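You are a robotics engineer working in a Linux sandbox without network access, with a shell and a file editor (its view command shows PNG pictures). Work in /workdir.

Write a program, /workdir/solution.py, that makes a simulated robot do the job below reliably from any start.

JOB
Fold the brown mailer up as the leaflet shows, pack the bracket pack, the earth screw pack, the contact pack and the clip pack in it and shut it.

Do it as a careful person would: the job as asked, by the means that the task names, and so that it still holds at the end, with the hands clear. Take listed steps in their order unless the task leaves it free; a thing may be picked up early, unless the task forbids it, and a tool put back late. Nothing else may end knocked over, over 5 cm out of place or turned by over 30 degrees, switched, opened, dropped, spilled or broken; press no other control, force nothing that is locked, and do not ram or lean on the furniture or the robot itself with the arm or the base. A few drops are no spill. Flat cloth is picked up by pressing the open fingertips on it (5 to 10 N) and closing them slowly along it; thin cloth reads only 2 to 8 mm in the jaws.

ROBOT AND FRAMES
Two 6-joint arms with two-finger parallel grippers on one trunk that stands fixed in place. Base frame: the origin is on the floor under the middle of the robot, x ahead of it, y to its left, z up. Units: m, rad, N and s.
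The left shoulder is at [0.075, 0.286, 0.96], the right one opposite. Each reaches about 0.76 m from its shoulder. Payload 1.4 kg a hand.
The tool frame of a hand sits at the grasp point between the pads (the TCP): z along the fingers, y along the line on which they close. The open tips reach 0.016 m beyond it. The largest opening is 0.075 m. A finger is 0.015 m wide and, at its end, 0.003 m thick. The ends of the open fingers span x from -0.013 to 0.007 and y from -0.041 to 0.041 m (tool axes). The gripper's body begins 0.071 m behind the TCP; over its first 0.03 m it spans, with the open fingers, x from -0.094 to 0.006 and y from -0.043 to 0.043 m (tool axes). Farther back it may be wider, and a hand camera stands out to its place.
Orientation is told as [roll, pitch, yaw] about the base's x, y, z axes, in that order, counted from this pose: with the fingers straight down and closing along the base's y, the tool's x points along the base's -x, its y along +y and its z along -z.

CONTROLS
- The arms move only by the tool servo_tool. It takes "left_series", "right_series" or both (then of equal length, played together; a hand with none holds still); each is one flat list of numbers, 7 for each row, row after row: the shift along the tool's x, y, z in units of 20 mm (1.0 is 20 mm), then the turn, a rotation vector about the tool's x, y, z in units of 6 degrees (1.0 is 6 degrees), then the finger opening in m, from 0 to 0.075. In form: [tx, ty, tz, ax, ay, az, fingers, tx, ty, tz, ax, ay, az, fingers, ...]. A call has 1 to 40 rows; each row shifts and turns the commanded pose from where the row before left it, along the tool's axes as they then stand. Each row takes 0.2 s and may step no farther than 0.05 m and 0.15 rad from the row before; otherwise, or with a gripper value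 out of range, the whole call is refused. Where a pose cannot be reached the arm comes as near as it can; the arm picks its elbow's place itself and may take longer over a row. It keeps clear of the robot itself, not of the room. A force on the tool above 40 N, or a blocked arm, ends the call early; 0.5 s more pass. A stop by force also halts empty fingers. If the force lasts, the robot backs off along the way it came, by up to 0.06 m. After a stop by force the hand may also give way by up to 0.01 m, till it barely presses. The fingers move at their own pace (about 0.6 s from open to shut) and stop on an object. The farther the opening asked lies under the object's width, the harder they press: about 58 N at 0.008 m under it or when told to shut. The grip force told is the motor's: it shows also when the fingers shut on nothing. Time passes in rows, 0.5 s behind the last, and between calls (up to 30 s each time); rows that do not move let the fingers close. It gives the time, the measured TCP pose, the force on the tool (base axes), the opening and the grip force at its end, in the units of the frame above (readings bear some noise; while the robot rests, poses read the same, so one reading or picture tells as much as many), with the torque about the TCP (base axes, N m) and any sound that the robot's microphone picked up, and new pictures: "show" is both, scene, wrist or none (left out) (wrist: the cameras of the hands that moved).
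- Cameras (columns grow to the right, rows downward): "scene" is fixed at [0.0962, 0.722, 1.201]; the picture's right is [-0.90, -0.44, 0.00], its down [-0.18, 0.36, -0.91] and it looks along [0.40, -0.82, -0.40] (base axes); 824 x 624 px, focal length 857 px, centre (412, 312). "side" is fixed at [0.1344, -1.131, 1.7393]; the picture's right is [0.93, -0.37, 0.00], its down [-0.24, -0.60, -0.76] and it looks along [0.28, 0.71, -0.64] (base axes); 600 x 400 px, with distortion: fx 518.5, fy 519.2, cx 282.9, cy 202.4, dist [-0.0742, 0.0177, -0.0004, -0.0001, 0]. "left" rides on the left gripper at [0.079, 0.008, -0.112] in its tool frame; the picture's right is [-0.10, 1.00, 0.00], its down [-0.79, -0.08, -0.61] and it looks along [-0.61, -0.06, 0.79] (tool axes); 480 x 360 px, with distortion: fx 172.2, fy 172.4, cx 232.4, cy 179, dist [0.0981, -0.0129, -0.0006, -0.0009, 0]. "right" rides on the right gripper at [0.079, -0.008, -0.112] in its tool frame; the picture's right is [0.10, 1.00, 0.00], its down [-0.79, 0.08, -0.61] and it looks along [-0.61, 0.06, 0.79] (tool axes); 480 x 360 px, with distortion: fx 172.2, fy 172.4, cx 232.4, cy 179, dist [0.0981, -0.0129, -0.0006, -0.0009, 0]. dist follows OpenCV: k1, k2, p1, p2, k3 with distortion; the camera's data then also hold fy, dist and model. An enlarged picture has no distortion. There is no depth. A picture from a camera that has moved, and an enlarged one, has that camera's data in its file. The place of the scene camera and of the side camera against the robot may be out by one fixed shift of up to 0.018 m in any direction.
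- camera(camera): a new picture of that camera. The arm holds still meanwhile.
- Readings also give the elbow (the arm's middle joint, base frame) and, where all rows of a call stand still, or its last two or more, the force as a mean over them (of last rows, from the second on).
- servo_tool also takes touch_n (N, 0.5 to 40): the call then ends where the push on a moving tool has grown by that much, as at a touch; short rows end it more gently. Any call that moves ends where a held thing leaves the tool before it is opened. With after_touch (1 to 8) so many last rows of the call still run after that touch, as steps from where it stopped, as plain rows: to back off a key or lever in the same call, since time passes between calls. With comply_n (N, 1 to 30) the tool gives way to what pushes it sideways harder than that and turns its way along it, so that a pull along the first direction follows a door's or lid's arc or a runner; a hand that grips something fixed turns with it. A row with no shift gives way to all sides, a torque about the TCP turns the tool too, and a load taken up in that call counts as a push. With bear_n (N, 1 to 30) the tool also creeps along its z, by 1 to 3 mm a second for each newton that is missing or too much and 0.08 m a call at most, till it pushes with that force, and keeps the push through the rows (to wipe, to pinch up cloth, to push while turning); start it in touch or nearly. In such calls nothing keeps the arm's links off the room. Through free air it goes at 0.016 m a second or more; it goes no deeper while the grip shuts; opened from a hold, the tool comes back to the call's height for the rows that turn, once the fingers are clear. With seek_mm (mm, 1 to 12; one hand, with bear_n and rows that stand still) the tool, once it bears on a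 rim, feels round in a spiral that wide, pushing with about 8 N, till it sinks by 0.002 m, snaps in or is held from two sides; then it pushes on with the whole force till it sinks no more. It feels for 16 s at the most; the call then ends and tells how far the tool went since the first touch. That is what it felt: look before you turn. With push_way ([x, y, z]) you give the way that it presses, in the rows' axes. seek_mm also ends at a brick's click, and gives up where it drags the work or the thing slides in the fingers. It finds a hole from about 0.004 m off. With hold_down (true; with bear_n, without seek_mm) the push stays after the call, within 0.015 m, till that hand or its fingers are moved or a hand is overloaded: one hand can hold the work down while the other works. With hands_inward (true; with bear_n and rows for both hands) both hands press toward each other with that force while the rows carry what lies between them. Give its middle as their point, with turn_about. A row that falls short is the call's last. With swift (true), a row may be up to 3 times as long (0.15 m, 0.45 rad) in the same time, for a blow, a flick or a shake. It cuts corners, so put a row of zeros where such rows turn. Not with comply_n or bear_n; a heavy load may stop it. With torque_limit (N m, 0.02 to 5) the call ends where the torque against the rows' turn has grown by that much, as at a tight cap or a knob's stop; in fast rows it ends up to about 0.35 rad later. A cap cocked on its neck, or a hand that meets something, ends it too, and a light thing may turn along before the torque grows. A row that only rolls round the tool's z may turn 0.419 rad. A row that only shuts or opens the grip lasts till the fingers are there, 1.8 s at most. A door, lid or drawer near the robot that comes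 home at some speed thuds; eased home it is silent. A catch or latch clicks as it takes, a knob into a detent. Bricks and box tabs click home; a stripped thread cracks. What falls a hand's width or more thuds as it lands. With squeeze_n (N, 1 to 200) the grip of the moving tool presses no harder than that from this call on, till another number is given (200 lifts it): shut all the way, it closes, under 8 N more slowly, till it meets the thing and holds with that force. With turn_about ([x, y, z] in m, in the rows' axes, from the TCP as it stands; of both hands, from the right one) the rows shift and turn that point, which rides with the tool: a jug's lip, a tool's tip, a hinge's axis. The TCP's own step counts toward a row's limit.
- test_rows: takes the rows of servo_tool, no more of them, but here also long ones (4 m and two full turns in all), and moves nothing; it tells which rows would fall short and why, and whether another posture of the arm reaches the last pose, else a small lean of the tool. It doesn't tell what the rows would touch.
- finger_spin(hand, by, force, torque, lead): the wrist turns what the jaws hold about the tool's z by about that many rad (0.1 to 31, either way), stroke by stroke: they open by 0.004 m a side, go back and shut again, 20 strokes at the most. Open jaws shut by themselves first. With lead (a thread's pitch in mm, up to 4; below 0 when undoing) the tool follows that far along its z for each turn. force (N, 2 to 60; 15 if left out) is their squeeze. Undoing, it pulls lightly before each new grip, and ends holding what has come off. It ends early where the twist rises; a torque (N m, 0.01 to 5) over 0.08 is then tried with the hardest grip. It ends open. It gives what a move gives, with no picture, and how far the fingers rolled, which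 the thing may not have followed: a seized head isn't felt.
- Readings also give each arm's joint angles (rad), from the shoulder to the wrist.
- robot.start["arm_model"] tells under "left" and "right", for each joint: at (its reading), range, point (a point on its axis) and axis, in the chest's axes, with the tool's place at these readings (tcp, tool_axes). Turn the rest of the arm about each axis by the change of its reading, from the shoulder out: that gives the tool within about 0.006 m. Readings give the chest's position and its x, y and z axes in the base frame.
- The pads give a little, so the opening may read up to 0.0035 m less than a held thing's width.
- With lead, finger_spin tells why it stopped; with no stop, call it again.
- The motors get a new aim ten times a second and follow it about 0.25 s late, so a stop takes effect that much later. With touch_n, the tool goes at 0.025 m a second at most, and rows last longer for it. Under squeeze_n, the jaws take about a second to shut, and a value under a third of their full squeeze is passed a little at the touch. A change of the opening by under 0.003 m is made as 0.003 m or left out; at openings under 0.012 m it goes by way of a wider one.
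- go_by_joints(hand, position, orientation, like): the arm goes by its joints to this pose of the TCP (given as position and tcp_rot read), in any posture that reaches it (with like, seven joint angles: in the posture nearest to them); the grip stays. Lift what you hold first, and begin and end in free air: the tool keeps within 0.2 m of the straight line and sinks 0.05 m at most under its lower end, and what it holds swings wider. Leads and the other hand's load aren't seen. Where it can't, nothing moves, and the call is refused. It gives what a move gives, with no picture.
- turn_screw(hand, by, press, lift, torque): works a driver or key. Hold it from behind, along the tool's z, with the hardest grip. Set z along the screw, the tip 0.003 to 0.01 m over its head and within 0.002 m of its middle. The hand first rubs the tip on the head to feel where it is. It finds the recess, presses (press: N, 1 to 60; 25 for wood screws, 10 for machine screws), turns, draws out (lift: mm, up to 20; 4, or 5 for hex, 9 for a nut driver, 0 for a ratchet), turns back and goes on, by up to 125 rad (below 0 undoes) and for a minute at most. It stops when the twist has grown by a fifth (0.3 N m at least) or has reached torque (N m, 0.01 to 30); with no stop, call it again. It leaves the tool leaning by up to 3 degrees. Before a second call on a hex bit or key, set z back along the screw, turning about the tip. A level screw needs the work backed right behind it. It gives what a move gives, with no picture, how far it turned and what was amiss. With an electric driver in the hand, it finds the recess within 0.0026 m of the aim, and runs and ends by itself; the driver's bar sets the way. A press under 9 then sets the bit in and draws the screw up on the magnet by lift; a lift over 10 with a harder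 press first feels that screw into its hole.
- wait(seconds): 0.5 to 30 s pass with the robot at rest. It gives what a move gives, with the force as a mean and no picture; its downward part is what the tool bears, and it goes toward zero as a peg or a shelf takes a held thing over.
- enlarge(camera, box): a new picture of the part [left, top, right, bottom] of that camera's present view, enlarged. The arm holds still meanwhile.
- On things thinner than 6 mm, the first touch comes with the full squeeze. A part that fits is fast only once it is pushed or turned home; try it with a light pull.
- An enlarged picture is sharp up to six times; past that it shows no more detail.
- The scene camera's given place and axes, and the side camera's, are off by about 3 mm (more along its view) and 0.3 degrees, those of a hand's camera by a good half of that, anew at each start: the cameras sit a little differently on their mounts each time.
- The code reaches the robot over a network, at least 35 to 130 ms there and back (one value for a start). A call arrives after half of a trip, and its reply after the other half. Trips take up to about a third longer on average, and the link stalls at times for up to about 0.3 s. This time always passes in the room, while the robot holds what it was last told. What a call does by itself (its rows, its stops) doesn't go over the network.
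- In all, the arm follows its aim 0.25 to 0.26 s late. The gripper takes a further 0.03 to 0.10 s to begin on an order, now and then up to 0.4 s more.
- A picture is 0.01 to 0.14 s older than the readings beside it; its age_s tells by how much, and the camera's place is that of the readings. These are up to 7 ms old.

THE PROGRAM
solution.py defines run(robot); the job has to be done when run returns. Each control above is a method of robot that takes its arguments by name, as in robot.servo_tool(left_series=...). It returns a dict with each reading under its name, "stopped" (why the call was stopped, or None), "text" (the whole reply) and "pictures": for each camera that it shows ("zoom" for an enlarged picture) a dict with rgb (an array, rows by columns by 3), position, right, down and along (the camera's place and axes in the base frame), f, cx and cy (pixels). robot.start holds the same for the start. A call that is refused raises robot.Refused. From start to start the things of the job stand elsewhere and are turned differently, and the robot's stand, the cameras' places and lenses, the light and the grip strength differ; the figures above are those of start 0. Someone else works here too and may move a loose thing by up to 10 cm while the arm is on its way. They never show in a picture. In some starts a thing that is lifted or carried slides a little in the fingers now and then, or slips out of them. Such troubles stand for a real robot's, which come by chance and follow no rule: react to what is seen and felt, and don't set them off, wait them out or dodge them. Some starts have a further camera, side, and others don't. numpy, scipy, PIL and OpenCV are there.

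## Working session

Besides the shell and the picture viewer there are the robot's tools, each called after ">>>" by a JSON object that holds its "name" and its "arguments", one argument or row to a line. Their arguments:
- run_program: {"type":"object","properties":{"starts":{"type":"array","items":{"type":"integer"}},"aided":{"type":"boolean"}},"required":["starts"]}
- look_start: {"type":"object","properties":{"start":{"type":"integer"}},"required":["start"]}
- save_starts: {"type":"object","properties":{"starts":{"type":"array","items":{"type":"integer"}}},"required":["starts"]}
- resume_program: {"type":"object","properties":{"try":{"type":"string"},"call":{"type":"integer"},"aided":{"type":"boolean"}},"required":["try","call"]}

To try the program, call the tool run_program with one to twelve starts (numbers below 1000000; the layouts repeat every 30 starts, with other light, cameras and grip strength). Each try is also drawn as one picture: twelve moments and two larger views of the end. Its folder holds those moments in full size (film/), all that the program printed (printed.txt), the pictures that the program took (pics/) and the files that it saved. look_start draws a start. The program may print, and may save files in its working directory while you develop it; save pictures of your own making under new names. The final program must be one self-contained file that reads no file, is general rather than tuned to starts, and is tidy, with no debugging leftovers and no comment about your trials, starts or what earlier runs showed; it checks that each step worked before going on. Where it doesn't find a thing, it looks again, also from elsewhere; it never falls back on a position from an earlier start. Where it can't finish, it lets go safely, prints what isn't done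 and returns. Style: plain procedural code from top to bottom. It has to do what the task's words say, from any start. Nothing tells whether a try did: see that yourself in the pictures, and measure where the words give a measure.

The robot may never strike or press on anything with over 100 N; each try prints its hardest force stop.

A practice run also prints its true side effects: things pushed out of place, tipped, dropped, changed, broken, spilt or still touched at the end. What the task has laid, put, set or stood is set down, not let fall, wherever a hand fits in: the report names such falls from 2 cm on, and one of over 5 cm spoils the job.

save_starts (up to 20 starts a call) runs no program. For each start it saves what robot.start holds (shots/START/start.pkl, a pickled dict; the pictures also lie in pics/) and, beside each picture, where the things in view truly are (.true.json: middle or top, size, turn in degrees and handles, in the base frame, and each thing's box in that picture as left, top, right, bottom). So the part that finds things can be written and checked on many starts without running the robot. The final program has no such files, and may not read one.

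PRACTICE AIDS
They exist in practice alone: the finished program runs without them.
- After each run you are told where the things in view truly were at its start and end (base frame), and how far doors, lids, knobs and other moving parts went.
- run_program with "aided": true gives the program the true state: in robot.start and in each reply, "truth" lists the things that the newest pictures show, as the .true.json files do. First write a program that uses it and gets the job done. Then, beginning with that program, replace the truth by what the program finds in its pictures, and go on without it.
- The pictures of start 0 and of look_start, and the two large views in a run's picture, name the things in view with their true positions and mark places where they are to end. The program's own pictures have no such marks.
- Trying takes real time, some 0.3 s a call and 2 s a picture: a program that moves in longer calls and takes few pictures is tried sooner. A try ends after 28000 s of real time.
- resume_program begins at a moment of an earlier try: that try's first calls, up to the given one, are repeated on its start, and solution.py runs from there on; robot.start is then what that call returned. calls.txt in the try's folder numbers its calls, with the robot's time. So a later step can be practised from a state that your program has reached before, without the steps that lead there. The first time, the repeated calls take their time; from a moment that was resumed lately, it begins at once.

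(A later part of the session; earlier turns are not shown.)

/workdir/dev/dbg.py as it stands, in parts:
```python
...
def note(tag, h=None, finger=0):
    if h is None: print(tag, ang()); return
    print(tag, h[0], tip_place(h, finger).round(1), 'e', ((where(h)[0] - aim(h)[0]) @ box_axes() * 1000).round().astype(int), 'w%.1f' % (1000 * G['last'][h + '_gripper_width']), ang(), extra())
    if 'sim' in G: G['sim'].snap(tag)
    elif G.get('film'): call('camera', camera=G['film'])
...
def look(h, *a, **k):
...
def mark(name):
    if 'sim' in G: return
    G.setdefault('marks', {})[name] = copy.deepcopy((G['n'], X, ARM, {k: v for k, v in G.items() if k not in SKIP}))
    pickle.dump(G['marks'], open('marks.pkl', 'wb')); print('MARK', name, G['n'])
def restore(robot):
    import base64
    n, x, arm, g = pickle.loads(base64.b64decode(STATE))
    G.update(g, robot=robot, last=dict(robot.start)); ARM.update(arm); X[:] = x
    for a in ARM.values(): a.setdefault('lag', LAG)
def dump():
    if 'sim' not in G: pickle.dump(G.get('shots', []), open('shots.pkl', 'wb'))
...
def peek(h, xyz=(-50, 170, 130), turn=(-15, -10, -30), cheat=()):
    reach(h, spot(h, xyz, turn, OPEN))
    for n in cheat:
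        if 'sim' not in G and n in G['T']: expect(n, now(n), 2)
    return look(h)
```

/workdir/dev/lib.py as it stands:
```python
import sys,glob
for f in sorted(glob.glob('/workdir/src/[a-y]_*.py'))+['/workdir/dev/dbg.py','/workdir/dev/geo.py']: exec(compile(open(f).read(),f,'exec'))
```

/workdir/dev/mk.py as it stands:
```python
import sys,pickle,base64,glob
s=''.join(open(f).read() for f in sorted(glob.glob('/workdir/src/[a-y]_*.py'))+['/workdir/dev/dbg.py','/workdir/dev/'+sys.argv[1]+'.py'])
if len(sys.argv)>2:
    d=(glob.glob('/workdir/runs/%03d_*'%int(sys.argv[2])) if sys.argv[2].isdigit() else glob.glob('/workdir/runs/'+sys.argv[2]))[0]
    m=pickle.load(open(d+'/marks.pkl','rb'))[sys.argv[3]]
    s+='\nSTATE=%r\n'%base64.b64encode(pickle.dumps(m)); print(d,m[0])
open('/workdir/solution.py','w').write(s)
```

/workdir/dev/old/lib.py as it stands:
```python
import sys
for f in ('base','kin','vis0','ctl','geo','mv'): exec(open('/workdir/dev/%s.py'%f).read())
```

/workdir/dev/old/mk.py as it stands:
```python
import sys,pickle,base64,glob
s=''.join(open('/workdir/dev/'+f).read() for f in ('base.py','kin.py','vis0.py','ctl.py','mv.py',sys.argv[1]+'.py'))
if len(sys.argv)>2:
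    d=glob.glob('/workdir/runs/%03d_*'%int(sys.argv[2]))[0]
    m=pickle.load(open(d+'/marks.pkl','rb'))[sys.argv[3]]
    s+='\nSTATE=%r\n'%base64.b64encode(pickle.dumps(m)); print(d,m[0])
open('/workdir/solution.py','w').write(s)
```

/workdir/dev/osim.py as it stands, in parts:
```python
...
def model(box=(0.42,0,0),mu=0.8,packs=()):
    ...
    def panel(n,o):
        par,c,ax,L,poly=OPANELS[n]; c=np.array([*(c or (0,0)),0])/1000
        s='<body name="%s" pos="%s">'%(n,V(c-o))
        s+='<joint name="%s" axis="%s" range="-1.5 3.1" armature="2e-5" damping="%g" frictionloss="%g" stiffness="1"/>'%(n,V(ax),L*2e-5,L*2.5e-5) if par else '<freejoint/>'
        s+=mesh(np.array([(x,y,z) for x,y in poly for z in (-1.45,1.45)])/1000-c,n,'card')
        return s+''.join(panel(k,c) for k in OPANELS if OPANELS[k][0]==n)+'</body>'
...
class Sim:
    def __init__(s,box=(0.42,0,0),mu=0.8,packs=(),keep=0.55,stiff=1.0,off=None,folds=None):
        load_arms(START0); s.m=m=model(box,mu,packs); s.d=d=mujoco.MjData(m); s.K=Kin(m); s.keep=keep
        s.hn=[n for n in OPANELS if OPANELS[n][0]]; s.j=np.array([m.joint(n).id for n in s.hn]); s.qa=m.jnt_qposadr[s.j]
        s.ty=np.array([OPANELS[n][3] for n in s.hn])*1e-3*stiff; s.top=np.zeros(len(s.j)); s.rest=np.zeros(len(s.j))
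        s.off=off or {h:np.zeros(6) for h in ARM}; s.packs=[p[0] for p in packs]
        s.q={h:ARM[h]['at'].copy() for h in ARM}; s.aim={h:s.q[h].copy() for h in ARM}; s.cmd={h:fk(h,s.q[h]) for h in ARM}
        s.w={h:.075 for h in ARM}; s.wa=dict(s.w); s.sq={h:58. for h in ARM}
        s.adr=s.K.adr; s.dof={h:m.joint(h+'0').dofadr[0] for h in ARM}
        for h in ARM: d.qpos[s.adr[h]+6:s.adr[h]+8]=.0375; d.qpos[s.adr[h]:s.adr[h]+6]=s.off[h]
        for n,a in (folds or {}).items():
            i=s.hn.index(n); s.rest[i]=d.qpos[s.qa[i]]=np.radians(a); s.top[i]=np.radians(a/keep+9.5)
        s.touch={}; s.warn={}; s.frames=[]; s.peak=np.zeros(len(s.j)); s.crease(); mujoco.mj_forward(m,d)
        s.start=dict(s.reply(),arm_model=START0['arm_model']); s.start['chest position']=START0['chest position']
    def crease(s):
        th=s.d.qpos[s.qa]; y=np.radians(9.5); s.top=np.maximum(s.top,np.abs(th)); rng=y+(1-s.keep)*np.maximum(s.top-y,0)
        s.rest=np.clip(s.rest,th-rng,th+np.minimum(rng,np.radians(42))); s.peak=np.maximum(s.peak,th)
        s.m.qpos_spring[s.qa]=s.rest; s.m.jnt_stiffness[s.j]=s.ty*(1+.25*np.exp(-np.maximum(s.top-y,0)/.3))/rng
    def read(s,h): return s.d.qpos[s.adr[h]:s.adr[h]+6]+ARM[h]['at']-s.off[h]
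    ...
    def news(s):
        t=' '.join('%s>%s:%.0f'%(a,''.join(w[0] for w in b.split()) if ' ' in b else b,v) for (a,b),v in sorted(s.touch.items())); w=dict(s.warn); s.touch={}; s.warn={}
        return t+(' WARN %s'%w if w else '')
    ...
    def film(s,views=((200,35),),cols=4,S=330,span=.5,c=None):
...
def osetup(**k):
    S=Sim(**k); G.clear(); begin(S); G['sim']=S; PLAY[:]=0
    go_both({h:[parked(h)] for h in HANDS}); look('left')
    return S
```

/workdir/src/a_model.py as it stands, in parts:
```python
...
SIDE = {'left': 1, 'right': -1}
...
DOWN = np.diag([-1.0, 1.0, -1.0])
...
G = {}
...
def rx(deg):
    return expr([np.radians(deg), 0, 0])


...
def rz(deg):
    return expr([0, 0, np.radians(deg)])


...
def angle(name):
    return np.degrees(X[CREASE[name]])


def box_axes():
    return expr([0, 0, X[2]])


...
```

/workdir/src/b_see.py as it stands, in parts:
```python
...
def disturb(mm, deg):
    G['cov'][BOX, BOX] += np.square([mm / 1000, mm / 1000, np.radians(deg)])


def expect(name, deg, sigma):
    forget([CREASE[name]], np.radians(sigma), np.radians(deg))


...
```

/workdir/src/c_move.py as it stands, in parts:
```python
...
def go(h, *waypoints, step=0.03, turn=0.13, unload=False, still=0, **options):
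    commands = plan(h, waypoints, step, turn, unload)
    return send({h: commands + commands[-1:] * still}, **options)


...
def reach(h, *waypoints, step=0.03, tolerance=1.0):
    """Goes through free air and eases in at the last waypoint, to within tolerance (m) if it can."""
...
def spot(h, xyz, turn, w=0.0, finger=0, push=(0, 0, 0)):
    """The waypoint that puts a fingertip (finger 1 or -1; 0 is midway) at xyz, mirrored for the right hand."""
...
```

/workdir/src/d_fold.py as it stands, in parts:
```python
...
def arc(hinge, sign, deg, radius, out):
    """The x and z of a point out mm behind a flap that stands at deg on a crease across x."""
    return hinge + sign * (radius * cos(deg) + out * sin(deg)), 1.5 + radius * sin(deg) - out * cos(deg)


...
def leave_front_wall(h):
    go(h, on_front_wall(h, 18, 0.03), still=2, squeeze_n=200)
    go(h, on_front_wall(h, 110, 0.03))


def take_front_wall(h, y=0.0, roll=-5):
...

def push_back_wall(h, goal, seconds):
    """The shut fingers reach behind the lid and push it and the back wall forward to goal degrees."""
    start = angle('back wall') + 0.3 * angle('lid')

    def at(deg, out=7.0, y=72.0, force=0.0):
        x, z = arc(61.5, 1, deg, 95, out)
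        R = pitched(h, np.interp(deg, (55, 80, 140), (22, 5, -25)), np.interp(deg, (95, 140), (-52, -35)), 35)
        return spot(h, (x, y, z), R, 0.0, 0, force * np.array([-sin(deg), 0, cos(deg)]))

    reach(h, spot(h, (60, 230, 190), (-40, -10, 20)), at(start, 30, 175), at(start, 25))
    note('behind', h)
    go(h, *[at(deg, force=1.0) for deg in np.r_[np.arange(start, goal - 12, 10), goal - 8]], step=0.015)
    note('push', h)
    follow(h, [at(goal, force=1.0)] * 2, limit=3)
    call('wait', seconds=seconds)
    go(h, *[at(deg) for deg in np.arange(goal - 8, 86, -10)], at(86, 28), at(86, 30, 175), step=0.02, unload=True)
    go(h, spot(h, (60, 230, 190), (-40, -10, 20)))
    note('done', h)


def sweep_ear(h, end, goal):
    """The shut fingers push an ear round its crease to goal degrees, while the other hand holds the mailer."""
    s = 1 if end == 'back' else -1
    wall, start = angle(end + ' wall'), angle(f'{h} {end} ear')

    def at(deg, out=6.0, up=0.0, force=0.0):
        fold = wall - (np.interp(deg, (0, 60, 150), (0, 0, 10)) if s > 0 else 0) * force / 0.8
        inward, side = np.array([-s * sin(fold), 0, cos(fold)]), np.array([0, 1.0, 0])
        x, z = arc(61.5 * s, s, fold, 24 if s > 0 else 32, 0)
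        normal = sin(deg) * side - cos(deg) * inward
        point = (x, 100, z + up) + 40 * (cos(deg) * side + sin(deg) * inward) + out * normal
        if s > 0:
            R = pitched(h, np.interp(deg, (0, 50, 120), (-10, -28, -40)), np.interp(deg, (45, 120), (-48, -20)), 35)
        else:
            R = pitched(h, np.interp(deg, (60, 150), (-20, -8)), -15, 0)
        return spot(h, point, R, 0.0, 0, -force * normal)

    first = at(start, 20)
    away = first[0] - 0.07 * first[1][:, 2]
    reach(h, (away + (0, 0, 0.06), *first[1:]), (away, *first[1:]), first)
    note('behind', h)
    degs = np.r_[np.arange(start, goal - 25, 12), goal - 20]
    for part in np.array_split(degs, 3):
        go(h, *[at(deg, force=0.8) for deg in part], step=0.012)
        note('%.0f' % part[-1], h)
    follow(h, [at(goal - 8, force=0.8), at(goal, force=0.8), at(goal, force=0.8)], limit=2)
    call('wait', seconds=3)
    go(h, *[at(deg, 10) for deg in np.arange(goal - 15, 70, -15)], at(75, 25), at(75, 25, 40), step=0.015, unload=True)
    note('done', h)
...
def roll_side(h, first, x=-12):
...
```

View /workdir/runs/033_start20/film.png

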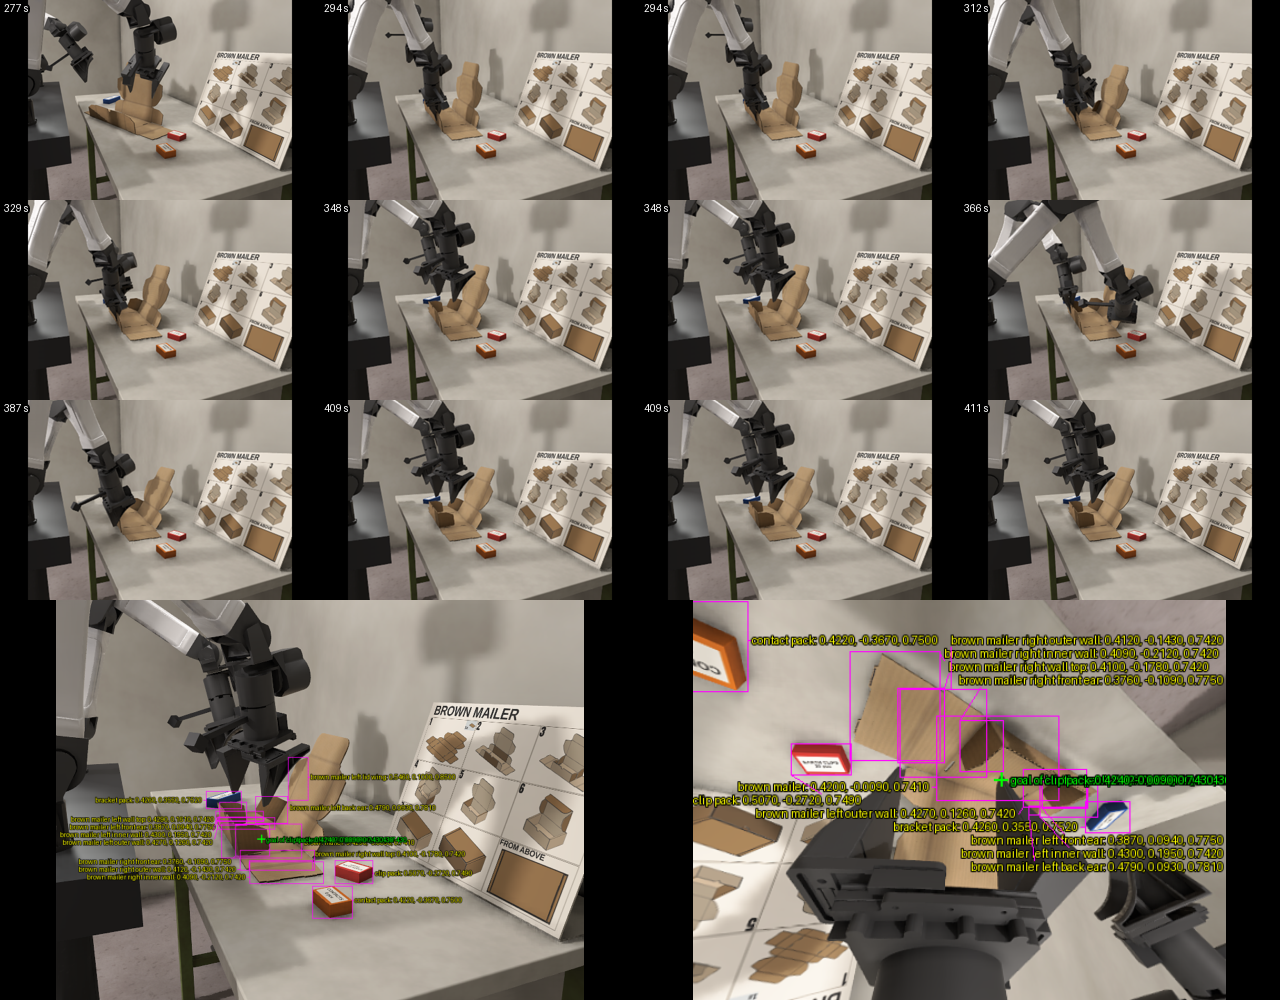

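```bash
cd /workdir; python - <<'EOF'
import re
s=open('src/d_fold.py').read()
i=s.index('def push_back_wall'); j=s.index('def sweep_ear')
s=s[:i]+'''def raise_back_wall(h, goal=94):
    """The shut fingers reach behind the lid's wing and push the back wall upright."""
    start, lid = angle('back wall'), angle('lid')

    def at(deg, out, y=122.0):
        x, z = arc(61.5, 1, deg + 0.55 * lid, 138, out)
        return spot(h, (x, y, z), box_axes() @ rz(20 * SIDE[h]) @ rx(-58 * SIDE[h]) @ DOWN)

    reach(h, spot(h, (60, 230, 170), (-40, -10, 0)), at(start, 45, 190))
    go(h, at(start, 45), *[at(deg, 14) for deg in np.linspace(start, goal, 5)], step=0.02)
    note('push', h)
    go(h, at(78, 14), at(78, 35), at(78, 35, 190), spot(h, (60, 230, 170), (-40, -10, 0)), step=0.02)
    note('done', h)


'''+s[j:]
s=s.replace('''    first = at(start, 20)
    away = first[0] - 0.07 * first[1][:, 2]
    reach(h, (away + (0, 0, 0.06), *first[1:]), (away, *first[1:]), first)
''','''    first = at(start, 22, 6)
    way = box_axes() @ ((0.008, SIDE[h] * 0.045, 0.012) if s > 0 and start < 45 else (0, 0, 0.07))
    reach(h, (first[0] + way + (0, 0, 0.08), *first[1:]), (first[0] + way, *first[1:]), first)
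''')
open('src/d_fold.py','w').write(s)
EOF
cat > /tmp/t.py <<'EOF'
exec(open('/workdir/dev/lib.py').read()); exec(open('/workdir/dev/osim.py').read())
S=osetup(box=(.415,0,0),mu=.6,folds={'front wall':82,'back wall':float(sys.argv[1]),'lid':6})
take_front_wall('right',45,-25); look('left'); raise_back_wall('left'); look('left'); sweep_ear('left','back',150)
S.film(((140,30),),4,380,.6)
EOF
python /tmp/t.py 60; python /tmp/t.py 78
```

```text
grip r [-63.6  44.8  21.1] e [1 0 0] w2.7 bwa=53 fwa=82 li=5 | 416 1 0 a0 t0  :: r.f+1.0>fw:24 r.f+1.1>fw:13 r.f-1.0>fw:19 r.f-1.1>fw:18
push l [ 62.3 123.4 142.2] e [3 1 1] w0.0 bwa=87 fwa=85 llwi=2 li=10 | 416 2 4 a1 t3  :: l.f+1.1>llw:1 l.f-1.1>llw:1 r.f+1.0>fw:24 r.f+1.1>fw:13 r.f-1.0>fw:19 r.f-1.1>fw:18
done l [ 60.6 230.1 171.9] e [1 0 0] w0.0 bwa=53 fwa=81 li=5 | 417 2 0 a1 t0  :: l.f+1.1>llw:1 l.f-1.1>llw:1 r.f+1.0>fw:24 r.f+1.1>fw:13 r.f-1.0>fw:19 r.f-1.1>fw:18
behind l [ 95.1 141.   15.7] e [2 1 0] w0.0 bwa=56 fwa=81 lbea=2 li=5 | 417 3 0 a1 t0  :: l.f-1.1>lbe:1 r.f+1.0>fw:24 r.f+1.1>fw:13 r.f-1.0>fw:19 r.f-1.1>fw:18
36 l [ 62.5 135.5  34.6] e [1 0 1] w0.0 bwa=73 fwa=84 lbea=28 li=6 | 417 3 3 a1 t2  :: l.f-1.1>lbe:1 r.f+1.0>fw:24 r.f+1.1>fw:12 r.f-1.0>fw:19 r.f-1.1>fw:17
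84 l [ 50.1 114.3  45.2] e [ 3  4 -1] w0.0 bwa=63 fwa=83 lbea=76 li=5 | 417 3 3 a1 t2  :: l.f-1.0>lbe:2 l.f-1.1>lbe:1 r.f+1.0>fw:24 r.f+1.1>fw:12 r.f-1.0>fw:19 r.f-1.1>fw:18
130 l [55.6 83.  44.8] e [2 4 0] w0.0 bwa=54 fwa=81 lbea=126 li=5 | 417 2 0 a0 t0  :: l.f-1.0>lbe:2 r.f+1.0>fw:24 r.f+1.1>fw:13 r.f-1.0>fw:19 r.f-1.1>fw:17
follow l [60.7 76.1 41.8] e [2 4 0] w0.0 bwa=53 fwa=81 lbea=137 li=5 | 417 2 0 a0 t0  :: l.f-1.0>lbe:1 r.f+1.0>fw:23 r.f+1.1>fw:11 r.f-1.0>fw:19 r.f-1.1>fw:17
follow l [62.4 70.1 38.1] e [ 1  2 -1] w0.0 bwa=51 fwa=81 lbea=145 li=5 | 417 2 0 a0 t0  :: l.f-1.0>lbe:1 r.f+1.0>fw:23 r.f+1.1>fw:13 r.f-1.0>fw:19 r.f-1.1>fw:17
follow l [62.4 69.9 38. ] e [ 1  1 -1] w0.0 bwa=51 fwa=81 lbea=145 li=5 | 418 2 0 a0 t0  :: l.f-1.0>lbe:1 r.f+1.0>fw:23 r.f+1.1>fw:11 r.f-1.0>fw:19 r.f-1.1>fw:17
done l [ 50.  134.   81.8] e [0 0 0] w0.0 bwa=53 fwa=81 lbea=75 li=5 | 418 2 0 a0 t0  :: l.f-1.0>lbe:2 r.f+1.0>fw:24 r.f+1.1>fw:13 r.f-1.0>fw:19 r.f-1.1>fw:18
grip r [-63.7  44.7  21.1] e [0 0 0] w2.7 bwa=75 fwa=82 li=6 | 415 1 0 a0 t0  :: r.f+1.0>fw:24 r.f+1.1>fw:13 r.f-1.0>fw:18 r.f-1.1>fw:18
push l [ 59.7 122.7 141.5] e [1 1 0] w0.0 bwa=93 fwa=81 li=8 | 416 2 0 a1 t0  :: l.f+1.1>llw:1 l.f-1.1>llw:0 r.f+1.0>fw:24 r.f+1.1>fw:13 r.f-1.0>fw:19 r.f-1.1>fw:18
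done l [ 60.5 230.1 171.8] e [1 0 0] w0.0 bwa=75 fwa=81 li=6 | 417 3 0 a1 t0  :: l.f+1.1>llw:0 l.f-1.1>llw:0 r.f+1.0>fw:24 r.f+1.1>fw:13 r.f-1.0>fw:19 r.f-1.1>fw:18
behind l [ 89.  140.   27.2] e [0 0 0] w0.0 bwa=75 fwa=81 li=6 | 417 3 0 a1 t0  :: r.f+1.0>fw:24 r.f+1.1>fw:13 r.f-1.0>fw:19 r.f-1.1>fw:18
36 l [ 52.6 136.8  31.2] e [3 1 0] w0.0 bwa=92 fwa=83 lbea=23 li=6 | 417 3 2 a1 t2  :: l.f+1.0>lbe:2 l.f+1.1>lbe:1 r.f+1.0>fw:24 r.f+1.1>fw:13 r.f-1.0>fw:19 r.f-1.1>fw:18
84 l [ 36.1 114.4  37.2] e [ 4  4 -1] w0.0 bwa=82 fwa=83 lbea=77 li=6 | 417 3 2 a1 t2  :: l.f+1.0>lbe:2 l.f+1.1>lbe:1 l.f-1.0>lbe:2 r.f+1.0>fw:25 r.f+1.1>fw:13 r.f-1.0>fw:19 r.f-1.1>fw:18
130 l [42.3 82.8 40. ] e [3 4 1] w0.0 bwa=75 fwa=81 lbea=126 li=6 | 418 2 0 a0 t0  :: l.f-1.0>lbe:2 r.f+1.0>fw:24 r.f+1.1>fw:17 r.f-1.0>fw:19 r.f-1.1>fw:17
follow l [48.3 75.8 39.1] e [4 3 1] w0.0 bwa=71 fwa=81 lbea=134 li=6 | 418 1 0 a0 t0  :: l.f-1.0>lbe:2 r.f+1.0>fw:24 r.f+1.1>fw:17 r.f-1.0>fw:24 r.f-1.1>fw:20
follow l [50.6 70.4 36.4] e [2 2 0] w0.0 bwa=68 fwa=81 lbea=140 li=6 | 419 1 0 a-0 t0  :: l.f-1.0>lbe:3 r.f+1.0>fw:23 r.f+1.1>fw:17 r.f-1.0>fw:25 r.f-1.1>fw:21
follow l [49.6 69.7 35.6] e [ 1  1 -1] w0.0 bwa=67 fwa=81 lbea=138 li=6 | 420 0 0 a-0 t0  :: l.f-1.0>lbe:2 r.f+1.0>fw:23 r.f+1.1>fw:19 r.f-1.0>fw:27 r.f-1.1>fw:18
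done l [ 36.5 134.   75. ] e [0 0 0] w0.0 bwa=75 fwa=81 lbea=73 li=6 | 420 0 0 a0 t0  :: l.f-1.0>lbe:2 r.f+1.0>fw:24 r.f+1.1>fw:19 r.f-1.0>fw:28 r.f-1.1>fw:21
```

```bash
cd /workdir; python - <<'EOF'
s=open('dev/osim.py').read()
s=s.replace('''damping="%g" frictionloss="%g" stiffness="1"/>'%(n,V(ax),L*2e-5,L*2.5e-5)''','''damping="%g" frictionloss="%g" stiffness="1" solimpfriction=".999 .9999 .001" solreffriction=".005 1"/>'%(n,V(ax),L*2e-5,L*1.9e-4)''')
s=s.replace('''s.rest[i]=d.qpos[s.qa[i]]=np.radians(a); s.top[i]=np.radians(a/keep+9.5)''','''d.qpos[s.qa[i]]=np.radians(a); s.top[i]=np.radians(a/keep+9.5); s.rest[i]=np.radians(a)-(s.top[i]-np.radians(a))/3''')
s=s.replace('''rng=y+(1-s.keep)*np.maximum(s.top-y,0)
''','''rng=(y+(1-s.keep)*np.maximum(s.top-y,0))/.75
''')
s=s.replace('''s.m.jnt_stiffness[s.j]=s.ty*(1''','''s.m.jnt_stiffness[s.j]=.78*s.ty*(1''').replace('keep=0.55','keep=0.6')
s=s.replace('''for (a,b),v in sorted(s.touch.items()))''','''for (a,b),v in sorted(s.touch.items()) if not (b=='front wall' and '.f' in a and v>8 and not G.get('all')))''')
open('dev/osim.py','w').write(s)
EOF
cat > /tmp/t.py <<'EOF'
exec(open('/workdir/dev/lib.py').read()); exec(open('/workdir/dev/osim.py').read())
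S=osetup(box=(.415,0,0),mu=.6,folds={'front wall':82,'back wall':float(sys.argv[1]),'lid':6})
take_front_wall('right',45,-25); look('left'); sweep_ear('left','back',150); look('left'); raise_back_wall('left'); look('left');sweep_ear('left','front',138); look('left')
roll_side('left',True)
S.film(((140,30),),6,300,.6)
EOF
python /tmp/t.py 79
```

```text
grip r [-63.9  44.8  21. ] e [1 0 0] w2.7 bwa=66 fwa=80 li=3 | 416 1 0 a0 t0  :: 
behind l [ 91.7 140.3  22.4] e [0 0 0] w0.0 bwa=64 fwa=80 li=3 | 416 1 0 a0 t0  :: l.f+1.1>lbe:0
36 l [ 56.  135.5  33.7] e [2 0 1] w0.0 bwa=66 fwa=80 lbea=40 li=3 | 416 1 0 a1 t0  :: l.f+1.1>lbe:1 l.f-1.0>lbe:1 l.f-1.1>lbe:2
84 l [ 40.2 112.4  42.4] e [3 2 0] w0.0 bwa=66 fwa=80 lbea=83 li=3 | 416 1 0 a1 t0  :: l.f-1.0>lbe:2 l.f-1.1>lbe:1
130 l [46.3 81.9 42. ] e [ 1  3 -1] w0.0 bwa=63 fwa=80 lbea=127 li=3 | 416 1 0 a1 t0  :: l.f-1.0>lbe:1
follow l [51.7 75.5 39.6] e [1 3 0] w0.0 bwa=62 fwa=80 lbea=138 li=2 | 416 1 0 a1 t0  :: l.f-1.0>lbe:1
follow l [56.3 70.1 38.6] e [2 2 1] w0.0 bwa=57 fwa=80 lbea=142 li=2 | 417 0 0 a0 t0  :: l.f-1.0>lbe:2
follow l [56.1 69.5 38.4] e [2 1 0] w0.0 bwa=56 fwa=80 lbea=143 li=2 | 417 0 0 a0 t0  :: l.f-1.0>lbe:1
done l [ 42.1 134.1  78.5] e [0 0 0] w0.0 bwa=56 fwa=80 lbea=80 li=2 | 417 0 0 a0 t0  :: l.f-1.0>lbe:2
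push l [ 66.5 124.1 140.7] e [ 3  2 -1] w0.0 bwa=91 fwa=81 lbea=79 llwi=3 li=4 | 417 1 1 a0 t0  :: l.f+1.1>llw:1 l.f-1.1>llw:1
done l [ 60.1 230.  171.4] e [0 0 0] w0.0 bwa=71 fwa=80 lbea=79 llwi=2 li=4 | 417 1 0 a0 t0  :: l.f+1.1>llw:1
behind l [-88.7 140.   37. ] e [0 0 0] w0.0 bwa=71 fwa=80 lbea=79 llwi=2 li=3 | 417 1 0 a0 t0  TIGHT l3:0.60 :: 
36 l [-49.5 135.3  38.7] e [-1  0  1] w0.0 bwa=63 fwa=80 lbea=79 lfea=40 llwi=2 li=3 | 420 -1 1 a-1 t0  :: l.f-1.0>lfe:2 l.f-1.1>lfe:5
84 l [-30.6 110.9  41. ] e [-2  1  0] w0.0 bwa=61 fwa=80 lbea=79 lfea=79 li=3 | 420 -1 0 a-1 t0  :: l.f-1.0>lfe:2
118 l [-31.5  92.3  39.9] e [-2  6 -1] w0.0 bwa=61 fwa=80 lbea=79 lfea=113 li=3 | 420 -1 0 a-1 t0  :: l.f-1.0>lfe:2 l.f-1.1>lfe:2
follow l [-35.   85.8  38.6] e [-2  7 -1] w0.0 bwa=61 fwa=80 lbea=79 lfea=129 li=3 | 420 -1 0 a-1 t0  :: l.f-1.1>lfe:2
follow l [-36.6  75.8  38.2] e [ 0  1 -1] w0.0 bwa=61 fwa=80 lbea=79 lfea=144 li=3 | 420 -1 0 a-0 t0  :: l.f-1.0>lfe:1 l.f-1.1>lfe:2
follow l [-36.9  75.1  38.3] e [-1  1 -1] w0.0 bwa=61 fwa=80 lbea=79 lfea=144 li=3 | 420 -1 0 a-0 t0  :: l.f-1.0>lfe:1 l.f-1.1>lfe:1
done l [-35.6 133.7  80.1] e [ 0 -1  0] w0.0 bwa=61 fwa=80 lbea=78 lfea=80 li=3 | 419 -1 0 a-0 t0  :: l.f-1.0>lfe:1 l.f-1.1>lfe:1
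tilt r [-65.8  53.7  47.2] e [-1 -3 -2] w2.7 bwa=59 fwa=72 lbea=78 lfea=80 li=2 rowa=2 | 418 -8 23 a0 t10  :: 
under l [ -7.9 218.   14.9] e [ 3  9 -4] w0.0 bwa=56 fwa=68 lbea=78 lfea=80 li=2 rowa=2 | 420 -14 17 a-1 t12  :: l.f-1.0>liw:3
level l [ -8.1 209.7  42.9] e [ 3  5 -2] w0.0 bwa=49 fwa=80 lbea=78 lfea=79 liwa=7 lowa=18 lwto=7 li=2 | 420 -8 0 a-2 t0  :: l.f-1.0>liw:3
64 l [-11.2 154.2  99.9] e [1 0 1] w7.9 bwa=49 fwa=80 lbea=78 lfea=80 liwa=6 lowa=55 lwto=7 li=2 | 420 -9 0 a-2 t0  :: l.f-1.0>liw:2
88 l [-13.1 109.9 114.2] e [-1 -1  2] w56.0 bwa=49 fwa=92 lbea=83 lfea=89 liwa=4 lowa=80 lwto=5 li=2 | 420 -8 0 a-1 t0  :: l.f-1.0>liw:2
124 l [-12.6  77.2 107.1] e [-1 -1  2] w60.2 bwa=49 fwa=92 lbea=93 lfea=90 liwa=11 lowa=90 lwto=17 li=2 | 420 -8 0 a-1 t0  :: l.f-1.0>liw:3
160 l [-12.3  59.5  89. ] e [ 0 -2  4] w54.6 bwa=49 fwa=92 lbea=103 lfea=90 liwa=11 lowa=90 lwto=51 | 420 -8 0 a-1 t0  :: l.f-1.0>liw:4
196 l [-5.5 49.8 71.7] e [ 7 -8 12] w48.4 bwa=54 fwa=92 lbea=124 lfea=90 liwa=25 lowa=90 lwto=65 | 423 -11 0 a-2 t0  :: l.f-1.0>liw:16
232 l [ 6.7 53.9 70.3] e [ 18 -15  33] w35.1 bwa=56 fwa=92 lbea=129 lfea=90 liwa=30 lowa=90 lwto=63 | 429 -16 0 a-3 t0  :: l.f+1.0>low:19 l.f-1.0>liw:28
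255 l [13.6 57.7 70.1] e [ 25 -22  42] w28.3 bwa=57 fwa=91 lbea=131 lfea=90 liwa=30 lowa=90 lwto=64 | 433 -19 0 a-4 t0  :: l.f+1.0>low:20 l.f-1.0>liw:33
shut l [28.2 75.3 70.8] e [ 38 -24  47] w0.0 bwa=57 fwa=89 lbea=123 lfea=90 liwa=6 lowa=90 lwto=78 | 444 -21 0 a-3 t0  :: l.f+1.0>liw:8 l.f+1.0>low:29 l.f+1.0>lwt:42 l.f-1.0>liw:39
open l [33.1 89.7 69.7] e [ 43 -10  46] w39.7 bwa=57 fwa=88 lbea=127 lfea=90 liwa=6 lowa=90 lwto=81 | 448 -25 0 a-4 t0  :: l.f+1.0>liw:6 l.f+1.0>lwt:7 l.f-1.0>liw:25
```

```bash
cd /workdir/dev; cat > e21.py <<'EOF'
def run(robot):
    restore(robot); G['min']=1.5
    h,o='right','left'
    take_front_wall(o,45,-25)
    disturb(3,1.5); peek(h)
    raise_back_wall(h); expect('back wall',76,4); disturb(2,1); peek(h)
    sweep_ear(h,'back',152); disturb(2,1); expect('back wall',66,6); peek(h,cheat=[h+' back ear'])
    sweep_ear(h,'front',138); disturb(2,1); peek(h,cheat=[h+' front ear'])
    raise_back_wall(h); expect('back wall',76,4); disturb(2,1); peek(h)
    mark('ears'); dump()
    G['film']='scene'
    roll_side(h,True)
    G['film']=None
    for n,a in (('outer wall',90),('wall top',90),('inner wall',90),('front ear',90),('back ear',90)): expect(h+' '+n,a,3)
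    expect('back wall',86,4); disturb(3,1.5); peek(h); note('side')
    leave_front_wall(o); disturb(2,1); peek(o); peek(h); note('left')
    mark('side_'+h); dump()
EOF
python mk.py e21 33 ears_left
```

```text
/workdir/runs/033_start20 216
```

>>> {"name": "resume_program", "arguments": {
  "try": "033_start20",
  "call": 216,
  "aided": true
}}

```text
start 20: the program ran to its end; ended at 466 s after 79 calls; force stops 0; side effects: none; picture: runs/034_start20/film.png
truly, at the start (base frame, m): brown mailer middle [0.391, 0.021, 0.741], turned -93.0 degrees; bracket pack middle [0.426, 0.355, 0.752], turned -137.0 degrees; brown mailer inside top [0.395, 0.021, 0.743], turned -93.0 degrees; earth screw pack middle [0.582, 0.207, 0.749], turned -159.0 degrees; contact pack middle [0.422, -0.367, 0.75], turned -88.0 degrees; clip pack middle [0.504, -0.269, 0.749], turned 121.0 degrees; brown mailer left front ear middle [0.306, 0.153, 0.741], turned to -0.0 degrees (shut 90.0, open 0.0); brown mailer front wall middle [0.298, 0.026, 0.741], turned to 0.0 degrees (shut 90.0, open 0.0); brown mailer left outer wall middle [0.398, 0.156, 0.741], turned to 0.0 degrees (shut 90.0, open 0.0); brown mailer right front ear middle [0.293, -0.101, 0.741], turned to -0.0 degrees (shut 90.0, open 0.0); brown mailer left wall top middle [0.399, 0.191, 0.741], turned to 0.0 degrees (shut 90.0, open 0.0); brown mailer right outer wall middle [0.384, -0.113, 0.741], turned to 0.0 degrees (shut 90.0, open 0.0); brown mailer right wall top middle [0.383, -0.148, 0.741], turned to 0.0 degrees (shut 90.0, open 0.0); brown mailer left inner wall middle [0.401, 0.225, 0.741], turned to 0.0 degrees (shut 90.0, open 0.0); brown mailer right inner wall middle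 [0.381, -0.182, 0.741], turned to 0.0 degrees (shut 90.0, open 0.0); brown mailer left back ear middle [0.489, 0.144, 0.741], turned to 0.0 degrees (shut 90.0, open 0.0)
truly, at the end (base frame, m): brown mailer middle [0.413, -0.008, 0.741], turned -95.0 degrees; bracket pack middle [0.426, 0.355, 0.752], turned -137.0 degrees; brown mailer inside top [0.417, -0.008, 0.743], turned -95.0 degrees; earth screw pack middle [0.576, 0.216, 0.749], turned -172.0 degrees; contact pack middle [0.422, -0.367, 0.75], turned -88.0 degrees; clip pack middle [0.507, -0.272, 0.749], turned 115.0 degrees; brown mailer right inner wall middle [0.403, -0.127, 0.817], turned to 61.3 degrees (shut 90.0, open 0.0); brown mailer right wall top middle [0.401, -0.151, 0.794], turned to 29.2 degrees (shut 90.0, open 0.0); brown mailer left front ear middle [0.383, 0.096, 0.775], turned to 88.1 degrees (shut 90.0, open 0.0); brown mailer right front ear middle [0.367, -0.107, 0.775], turned to 84.9 degrees (shut 90.0, open 0.0); brown mailer right outer wall middle [0.403, -0.131, 0.766], turned to 51.1 degrees (shut 90.0, open 0.0); brown mailer left lid wing middle [0.501, 0.101, 0.864], turned to 1.2 degrees (shut 90.0, open 0.0); brown mailer right lid wing middle [0.482, -0.129, 0.864], turned to 1.5 degrees (shut 90.0, open 0.0); brown mailer left wall top middle [0.427, 0.161, 0.742], turned to 1.0 degrees (shut 90.0, open 0.0); brown mailer left back ear middle [0.462, 0.093, 0.777], turned to 80.3 degrees (shut 90.0, open 0.0); brown mailer left outer wall middle [0.424, 0.127, 0.742], turned to 0.7 degrees (shut 90.0, open 0.0)
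truly, parts that move: brown mailer left front ear turns from 90 (shut) to 0 (open) degrees: -0 at the start, -4.3 to 153.5 on the way, 88.1 at the end; brown mailer front wall turns from 90 (shut) to 0 (open) degrees: 0 at the start, 0 to 92.2 on the way, 83.4 at the end; brown mailer left outer wall turns from 90 (shut) to 0 (open) degrees: 0 at the start, 0 to 4.2 on the way, 0.7 at the end; brown mailer right front ear turns from 90 (shut) to 0 (open) degrees: -0 at the start, -4.3 to 148.2 on the way, 84.9 at the end; brown mailer left wall top turns from 90 (shut) to 0 (open) degrees: 0 at the start, 0 to 1 on the way, 1 at the end; brown mailer right outer wall turns from 90 (shut) to 0 (open) degrees: 0 at the start, -0.5 to 90.6 on the way, 51.1 at the end; brown mailer right wall top turns from 90 (shut) to 0 (open) degrees: 0 at the start, -0.4 to 57.7 on the way, 29.2 at the end; brown mailer left inner wall turns from 90 (shut) to 0 (open) degrees: 0 at the start, 0 to 0 on the way, -0 at the end
wa=84/84 bwa=68/67 li=7/? lfea=88/88 lbea=81/80 rfea=85/85 rbea=81/?
push r [ 58.3 123.5 141.8] e [ 2 -2  0] w0.0 bwa=92 fwa=85 lbea=80 lfea=88 li=8 rbea=81 rlwi=3 | 420 -9 1 a-3 t1 
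done r [ 60.3 228.6 173.4] e [0 2 2] w0.0 bwa=79 fwa=84 lbea=80 lfea=88 li=8 rfea=85 | 420 -9 0 a-3 t0 
 look#4 r True 0.91 moved [2.  0.6 0.4] fwa=84/84 bwa=80/79 li=7/? lfea=88/88 lbea=81/80 rfea=85/85 rbea=81/?
MARK ears 259
tilt l [-67.5  57.8  40.8] e [-4  7 -8] w2.3 fwa=78 lbea=80 lfea=88 lowa=4 rbea=81 rfea=85 | 410 -3 20 a-6 t8 
under r [ -9.3 215.2  17.6] e [ 2 -6 -1] w0.0 bwa=77 fwa=79 lbea=80 lfea=88 lowa=4 rbea=81 | 412 1 20 a-5 t8 
level r [ -7.  206.7  45.9] e [ 5 -3  1] w0.0 fwa=85 lbea=80 lfea=88 rbea=81 rfea=85 riwa=9 rowa=21 rwto=10 | 411 -8 1 a-5 t0 
64 r [-10.1 153.6 100.8] e [2 0 1] w7.9 fwa=87 lbea=80 lfea=88 rbea=81 rfea=86 riwa=7 rowa=58 rwto=8 | 411 -8 3 a-5 t2 
88 r [-15.9 110.9 111. ] e [-4  0 -1] w55.6 fwa=92 lbea=80 lfea=88 rbea=87 rfea=89 riwa=6 rowa=81 rwto=7 | 411 -8 1 a-5 t0 
124 r [-12.3  79.7 105.3] e [ 0 -1  0] w60.1 fwa=92 lbea=80 lfea=88 rbea=92 rfea=90 riwa=13 rowa=90 rwto=19 | 411 -8 0 a-5 t0 
160 r [-12.3  62.4  84.2] e [ 0 -2 -1] w56.2 fwa=92 lbea=80 lfea=88 rbea=98 rfea=90 riwa=13 rowa=90 rwto=57 | 411 -8 0 a-5 t0 
196 r [-10.2  55.8  64.5] e [2 2 4] w48.4 fwa=92 lbea=80 lfea=88 rbea=97 rfea=97 riwa=55 rowa=91 rwto=52 | 411 -8 0 a-5 t0 
232 r [-4.2 65.7 49.4] e [ 8  4 14] w34.3 fwa=92 lbea=80 lfea=88 rbea=93 rfea=97 riwa=95 rowa=91 rwto=39 | 411 -8 0 a-5 t0 
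255 r [-1.8 69.8 46.1] e [10  9 19] w30.6 fwa=92 lbea=80 lfea=88 rbea=92 rfea=92 riwa=106 rowa=90 rwto=35 | 411 -8 0 a-5 t0 
shut r [-0.3 89.1 43.6] e [11 10 21] w25.9 fwa=92 lbea=80 lfea=88 rbea=89 rfea=90 riwa=112 rowa=89 rwto=36 | 412 -8 0 a-5 t0 
open r [ 0.5 86.9 32.9] e [12 12 10] w40.0 bwa=78 fwa=92 lbea=80 lfea=88 rbea=89 rfea=90 riwa=108 rowa=89 rwto=38 | 412 -8 0 a-5 t0 
 look#5 r True 0.63 moved [9.6 7.4 0. ] fwa=84/84 bwa=90/78 li=7/? lfea=88/88 lbea=81/80 rfea=90/85 rbea=86/? rowa=90/51 rwto=93/29 riwa=93/61
side bwa=78 fwa=84 lbea=80 lfea=88 rfea=85 riwa=61 rowa=51 rwto=29 | 413 -8 1 a-5 t0
 look#6 l True 0.73 moved [ -0.6 -10.3  -0.1] fwa=84/? bwa=88/? li=7/? lfea=88/88 lbea=80/80 rfea=90/85 rbea=85/? rowa=90/51 rwto=93/29 riwa=93/61
 look#7 r False 0.46 moved [-0.1 -0.9 -0.7] fwa=84/? bwa=88/? li=7/? lfea=88/88 lbea=80/80 rfea=90/85 rbea=85/? rowa=90/51 rwto=93/29 riwa=93/61
left lbea=80 lfea=88 rfea=85 riwa=61 rowa=51 rwto=29 | 413 -8 0 a-5 t0
MARK side_right 295
```

```bash
cd /workdir; head -32 runs/034_start20/printed.txt
```

```text
grip l [-62.4  46.1  20.6] e [ 1  1 -1] w2.1 bwa=65 fwa=84 lbea=80 lfea=88 rfea=-4 | 419 -9 1 a-3 t0 
 look#0 r True 0.85 moved [4.9 0.7 0.4] fwa=84/84 bwa=65/65 li=7/? lfea=88/88 lbea=81/80 rfea=-0/-4
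push r [ 59.6 123.2 144. ] e [ 3 -1  3] w0.0 bwa=92 fwa=84 lbea=80 lfea=88 li=8 rlwi=3 | 419 -9 1 a-4 t0 
done r [ 62.3 226.9 176.7] e [2 4 5] w0.0 bwa=79 fwa=84 lbea=80 lfea=88 li=8 | 419 -9 1 a-4 t0 
 look#1 r True 0.88 moved [1.9 0.9 0.2] fwa=84/84 bwa=79/79 li=7/? lfea=88/88 lbea=81/80 rfea=-0/-4
behind r [ 89.  142.1  29.1] e [ 1 -2  0] w0.0 fwa=84 lbea=80 lfea=88 | 419 -9 1 a-4 t0 
36 r [ 44.2 137.7  29.7] e [-4 -2  0] w0.0 fwa=84 lbea=80 lfea=88 rbea=39 rfea=-4 | 417 -10 0 a-4 t0 
84 r [ 24.5 106.1  39. ] e [-5  4  3] w0.0 fwa=84 lbea=80 lfea=88 rbea=90 rfea=-4 | 418 -10 1 a-4 t0 
132 r [38.8 75.2 39.3] e [ 0  2 -1] w0.0 bwa=72 fwa=84 lbea=80 lfea=88 rbea=127 rfea=-4 | 418 -10 1 a-4 t0 
follow r [42.6 73.7 32.8] e [-1 -3 -3] w0.0 bwa=71 fwa=84 lbea=80 lfea=88 rbea=132 rfea=-4 | 418 -9 1 a-4 t0 
follow r [47.7 67.7 34.3] e [ 0  0 -1] w0.0 bwa=66 fwa=84 lbea=80 lfea=88 rbea=140 rfea=-4 | 419 -9 1 a-4 t0 
follow r [47.5 67.6 34.1] e [ 0  0 -1] w0.0 bwa=66 fwa=84 lbea=80 lfea=88 rbea=140 rfea=-4 | 419 -9 1 a-3 t0 
done r [ 38.2 135.6  77.2] e [ 3 -1  4] w0.0 fwa=84 lbea=80 lfea=88 rbea=81 rfea=-4 | 419 -9 1 a-4 t0 
 look#2 r True 0.91 moved [-1.4 -0.3  0.1] fwa=84/84 bwa=67/66 li=7/? lfea=88/88 lbea=81/80 rfea=-0/-4 rbea=81/?
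behind r [-89.8 140.6  34.7] e [-3 -1 -4] w0.0 bwa=66 fwa=84 lbea=80 lfea=88 rfea=-4 | 419 -10 0 a-4 t0  TIGHT r3:0.60
36 r [-47.9 135.2  37.3] e [-1  1  0] w0.0 fwa=84 lbea=80 lfea=88 rbea=81 rfea=33 | 420 -8 1 a-3 t0 
84 r [-26.3 109.7  39.8] e [0 1 1] w0.0 fwa=84 lbea=80 lfea=88 rbea=81 rfea=76 | 420 -8 1 a-2 t0 
118 r [-25.6  90.8  38.2] e [ 1 -4  0] w0.0 fwa=84 lbea=80 lfea=88 rbea=81 rfea=108 | 420 -8 0 a-3 t0 
follow r [-29.1  84.1  37.6] e [ 1 -5 -1] w0.0 fwa=84 lbea=80 lfea=88 rbea=81 rfea=124 | 420 -8 0 a-3 t0 
follow r [-35.   75.6  36.7] e [-1 -1 -1] w0.0 fwa=84 lbea=80 lfea=88 rbea=81 rfea=145 | 420 -8 0 a-3 t0 
follow r [-35.8  74.5  37.2] e [-2  0  0] w0.0 fwa=84 lbea=80 lfea=88 rbea=81 rfea=147 | 420 -8 0 a-3 t0 
done r [-29.  134.1  79.5] e [4 0 1] w0.0 fwa=84 lbea=80 lfea=88 rbea=81 rfea=85 | 420 -8 0 a-3 t0 
 look#3 r True 0.93 moved [-3.8 -0.4 -0.1] fwa=84/84 bwa=68/67 li=7/? lfea=88/88 lbea=81/80 rfea=85/85 rbea=81/?
push r [ 58.3 123.5 141.8] e [ 2 -2  0] w0.0 bwa=92 fwa=85 lbea=80 lfea=88 li=8 rbea=81 rlwi=3 | 420 -9 1 a-3 t1 
done r [ 60.3 228.6 173.4] e [0 2 2] w0.0 bwa=79 fwa=84 lbea=80 lfea=88 li=8 rfea=85 | 420 -9 0 a-3 t0 
 look#4 r True 0.91 moved [2.  0.6 0.4] fwa=84/84 bwa=80/79 li=7/? lfea=88/88 lbea=81/80 rfea=85/85 rbea=81/?
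MARK ears 259
tilt l [-67.5  57.8  40.8] e [-4  7 -8] w2.3 fwa=78 lbea=80 lfea=88 lowa=4 rbea=81 rfea=85 | 410 -3 20 a-6 t8 
under r [ -9.3 215.2  17.6] e [ 2 -6 -1] w0.0 bwa=77 fwa=79 lbea=80 lfea=88 lowa=4 rbea=81 | 412 1 20 a-5 t8 
level r [ -7.  206.7  45.9] e [ 5 -3  1] w0.0 fwa=85 lbea=80 lfea=88 rbea=81 rfea=85 riwa=9 rowa=21 rwto=10 | 411 -8 1 a-5 t0 
64 r [-10.1 153.6 100.8] e [2 0 1] w7.9 fwa=87 lbea=80 lfea=88 rbea=81 rfea=86 riwa=7 rowa=58 rwto=8 | 411 -8 3 a-5 t2 
88 r [-15.9 110.9 111. ] e [-4  0 -1] w55.6 fwa=92 lbea=80 lfea=88 rbea=87 rfea=89 riwa=6 rowa=81 rwto=7 | 411 -8 1 a-5 t0 
```

```bash
cd /workdir; ls runs/034_start20/pics | grep png | tr '\n' ' '; python - <<'EOF'
import cv2,glob,numpy as np
fs=sorted(glob.glob('/workdir/runs/034_start20/pics/*scene.png'))[-8:]
ims=[cv2.imread(f) for f in fs]; print(ims[0].shape)
h,w=ims[0].shape[:2]
ims=[cv2.resize(i[int(h*.35):int(h*.75),int(w*.22):int(w*.55)],(400,370),interpolation=cv2.INTER_CUBIC) for i in ims]
cv2.imwrite('/tmp/l.png',np.vstack([np.hstack(ims[:4]),np.hstack(ims[4:])]))
EOF
```

```text
262_left.png 271_right.png 277_right.png 290_right.png 303_right.png 308_right.png 310_scene.png 313_scene.png 315_scene.png 317_scene.png 320_scene.png 322_scene.png 324_scene.png 326_scene.png 328_scene.png 330_scene.png 332_scene.png 334_scene.png 338_right.png 342_left.png 344_right.png (624, 824, 3)
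```

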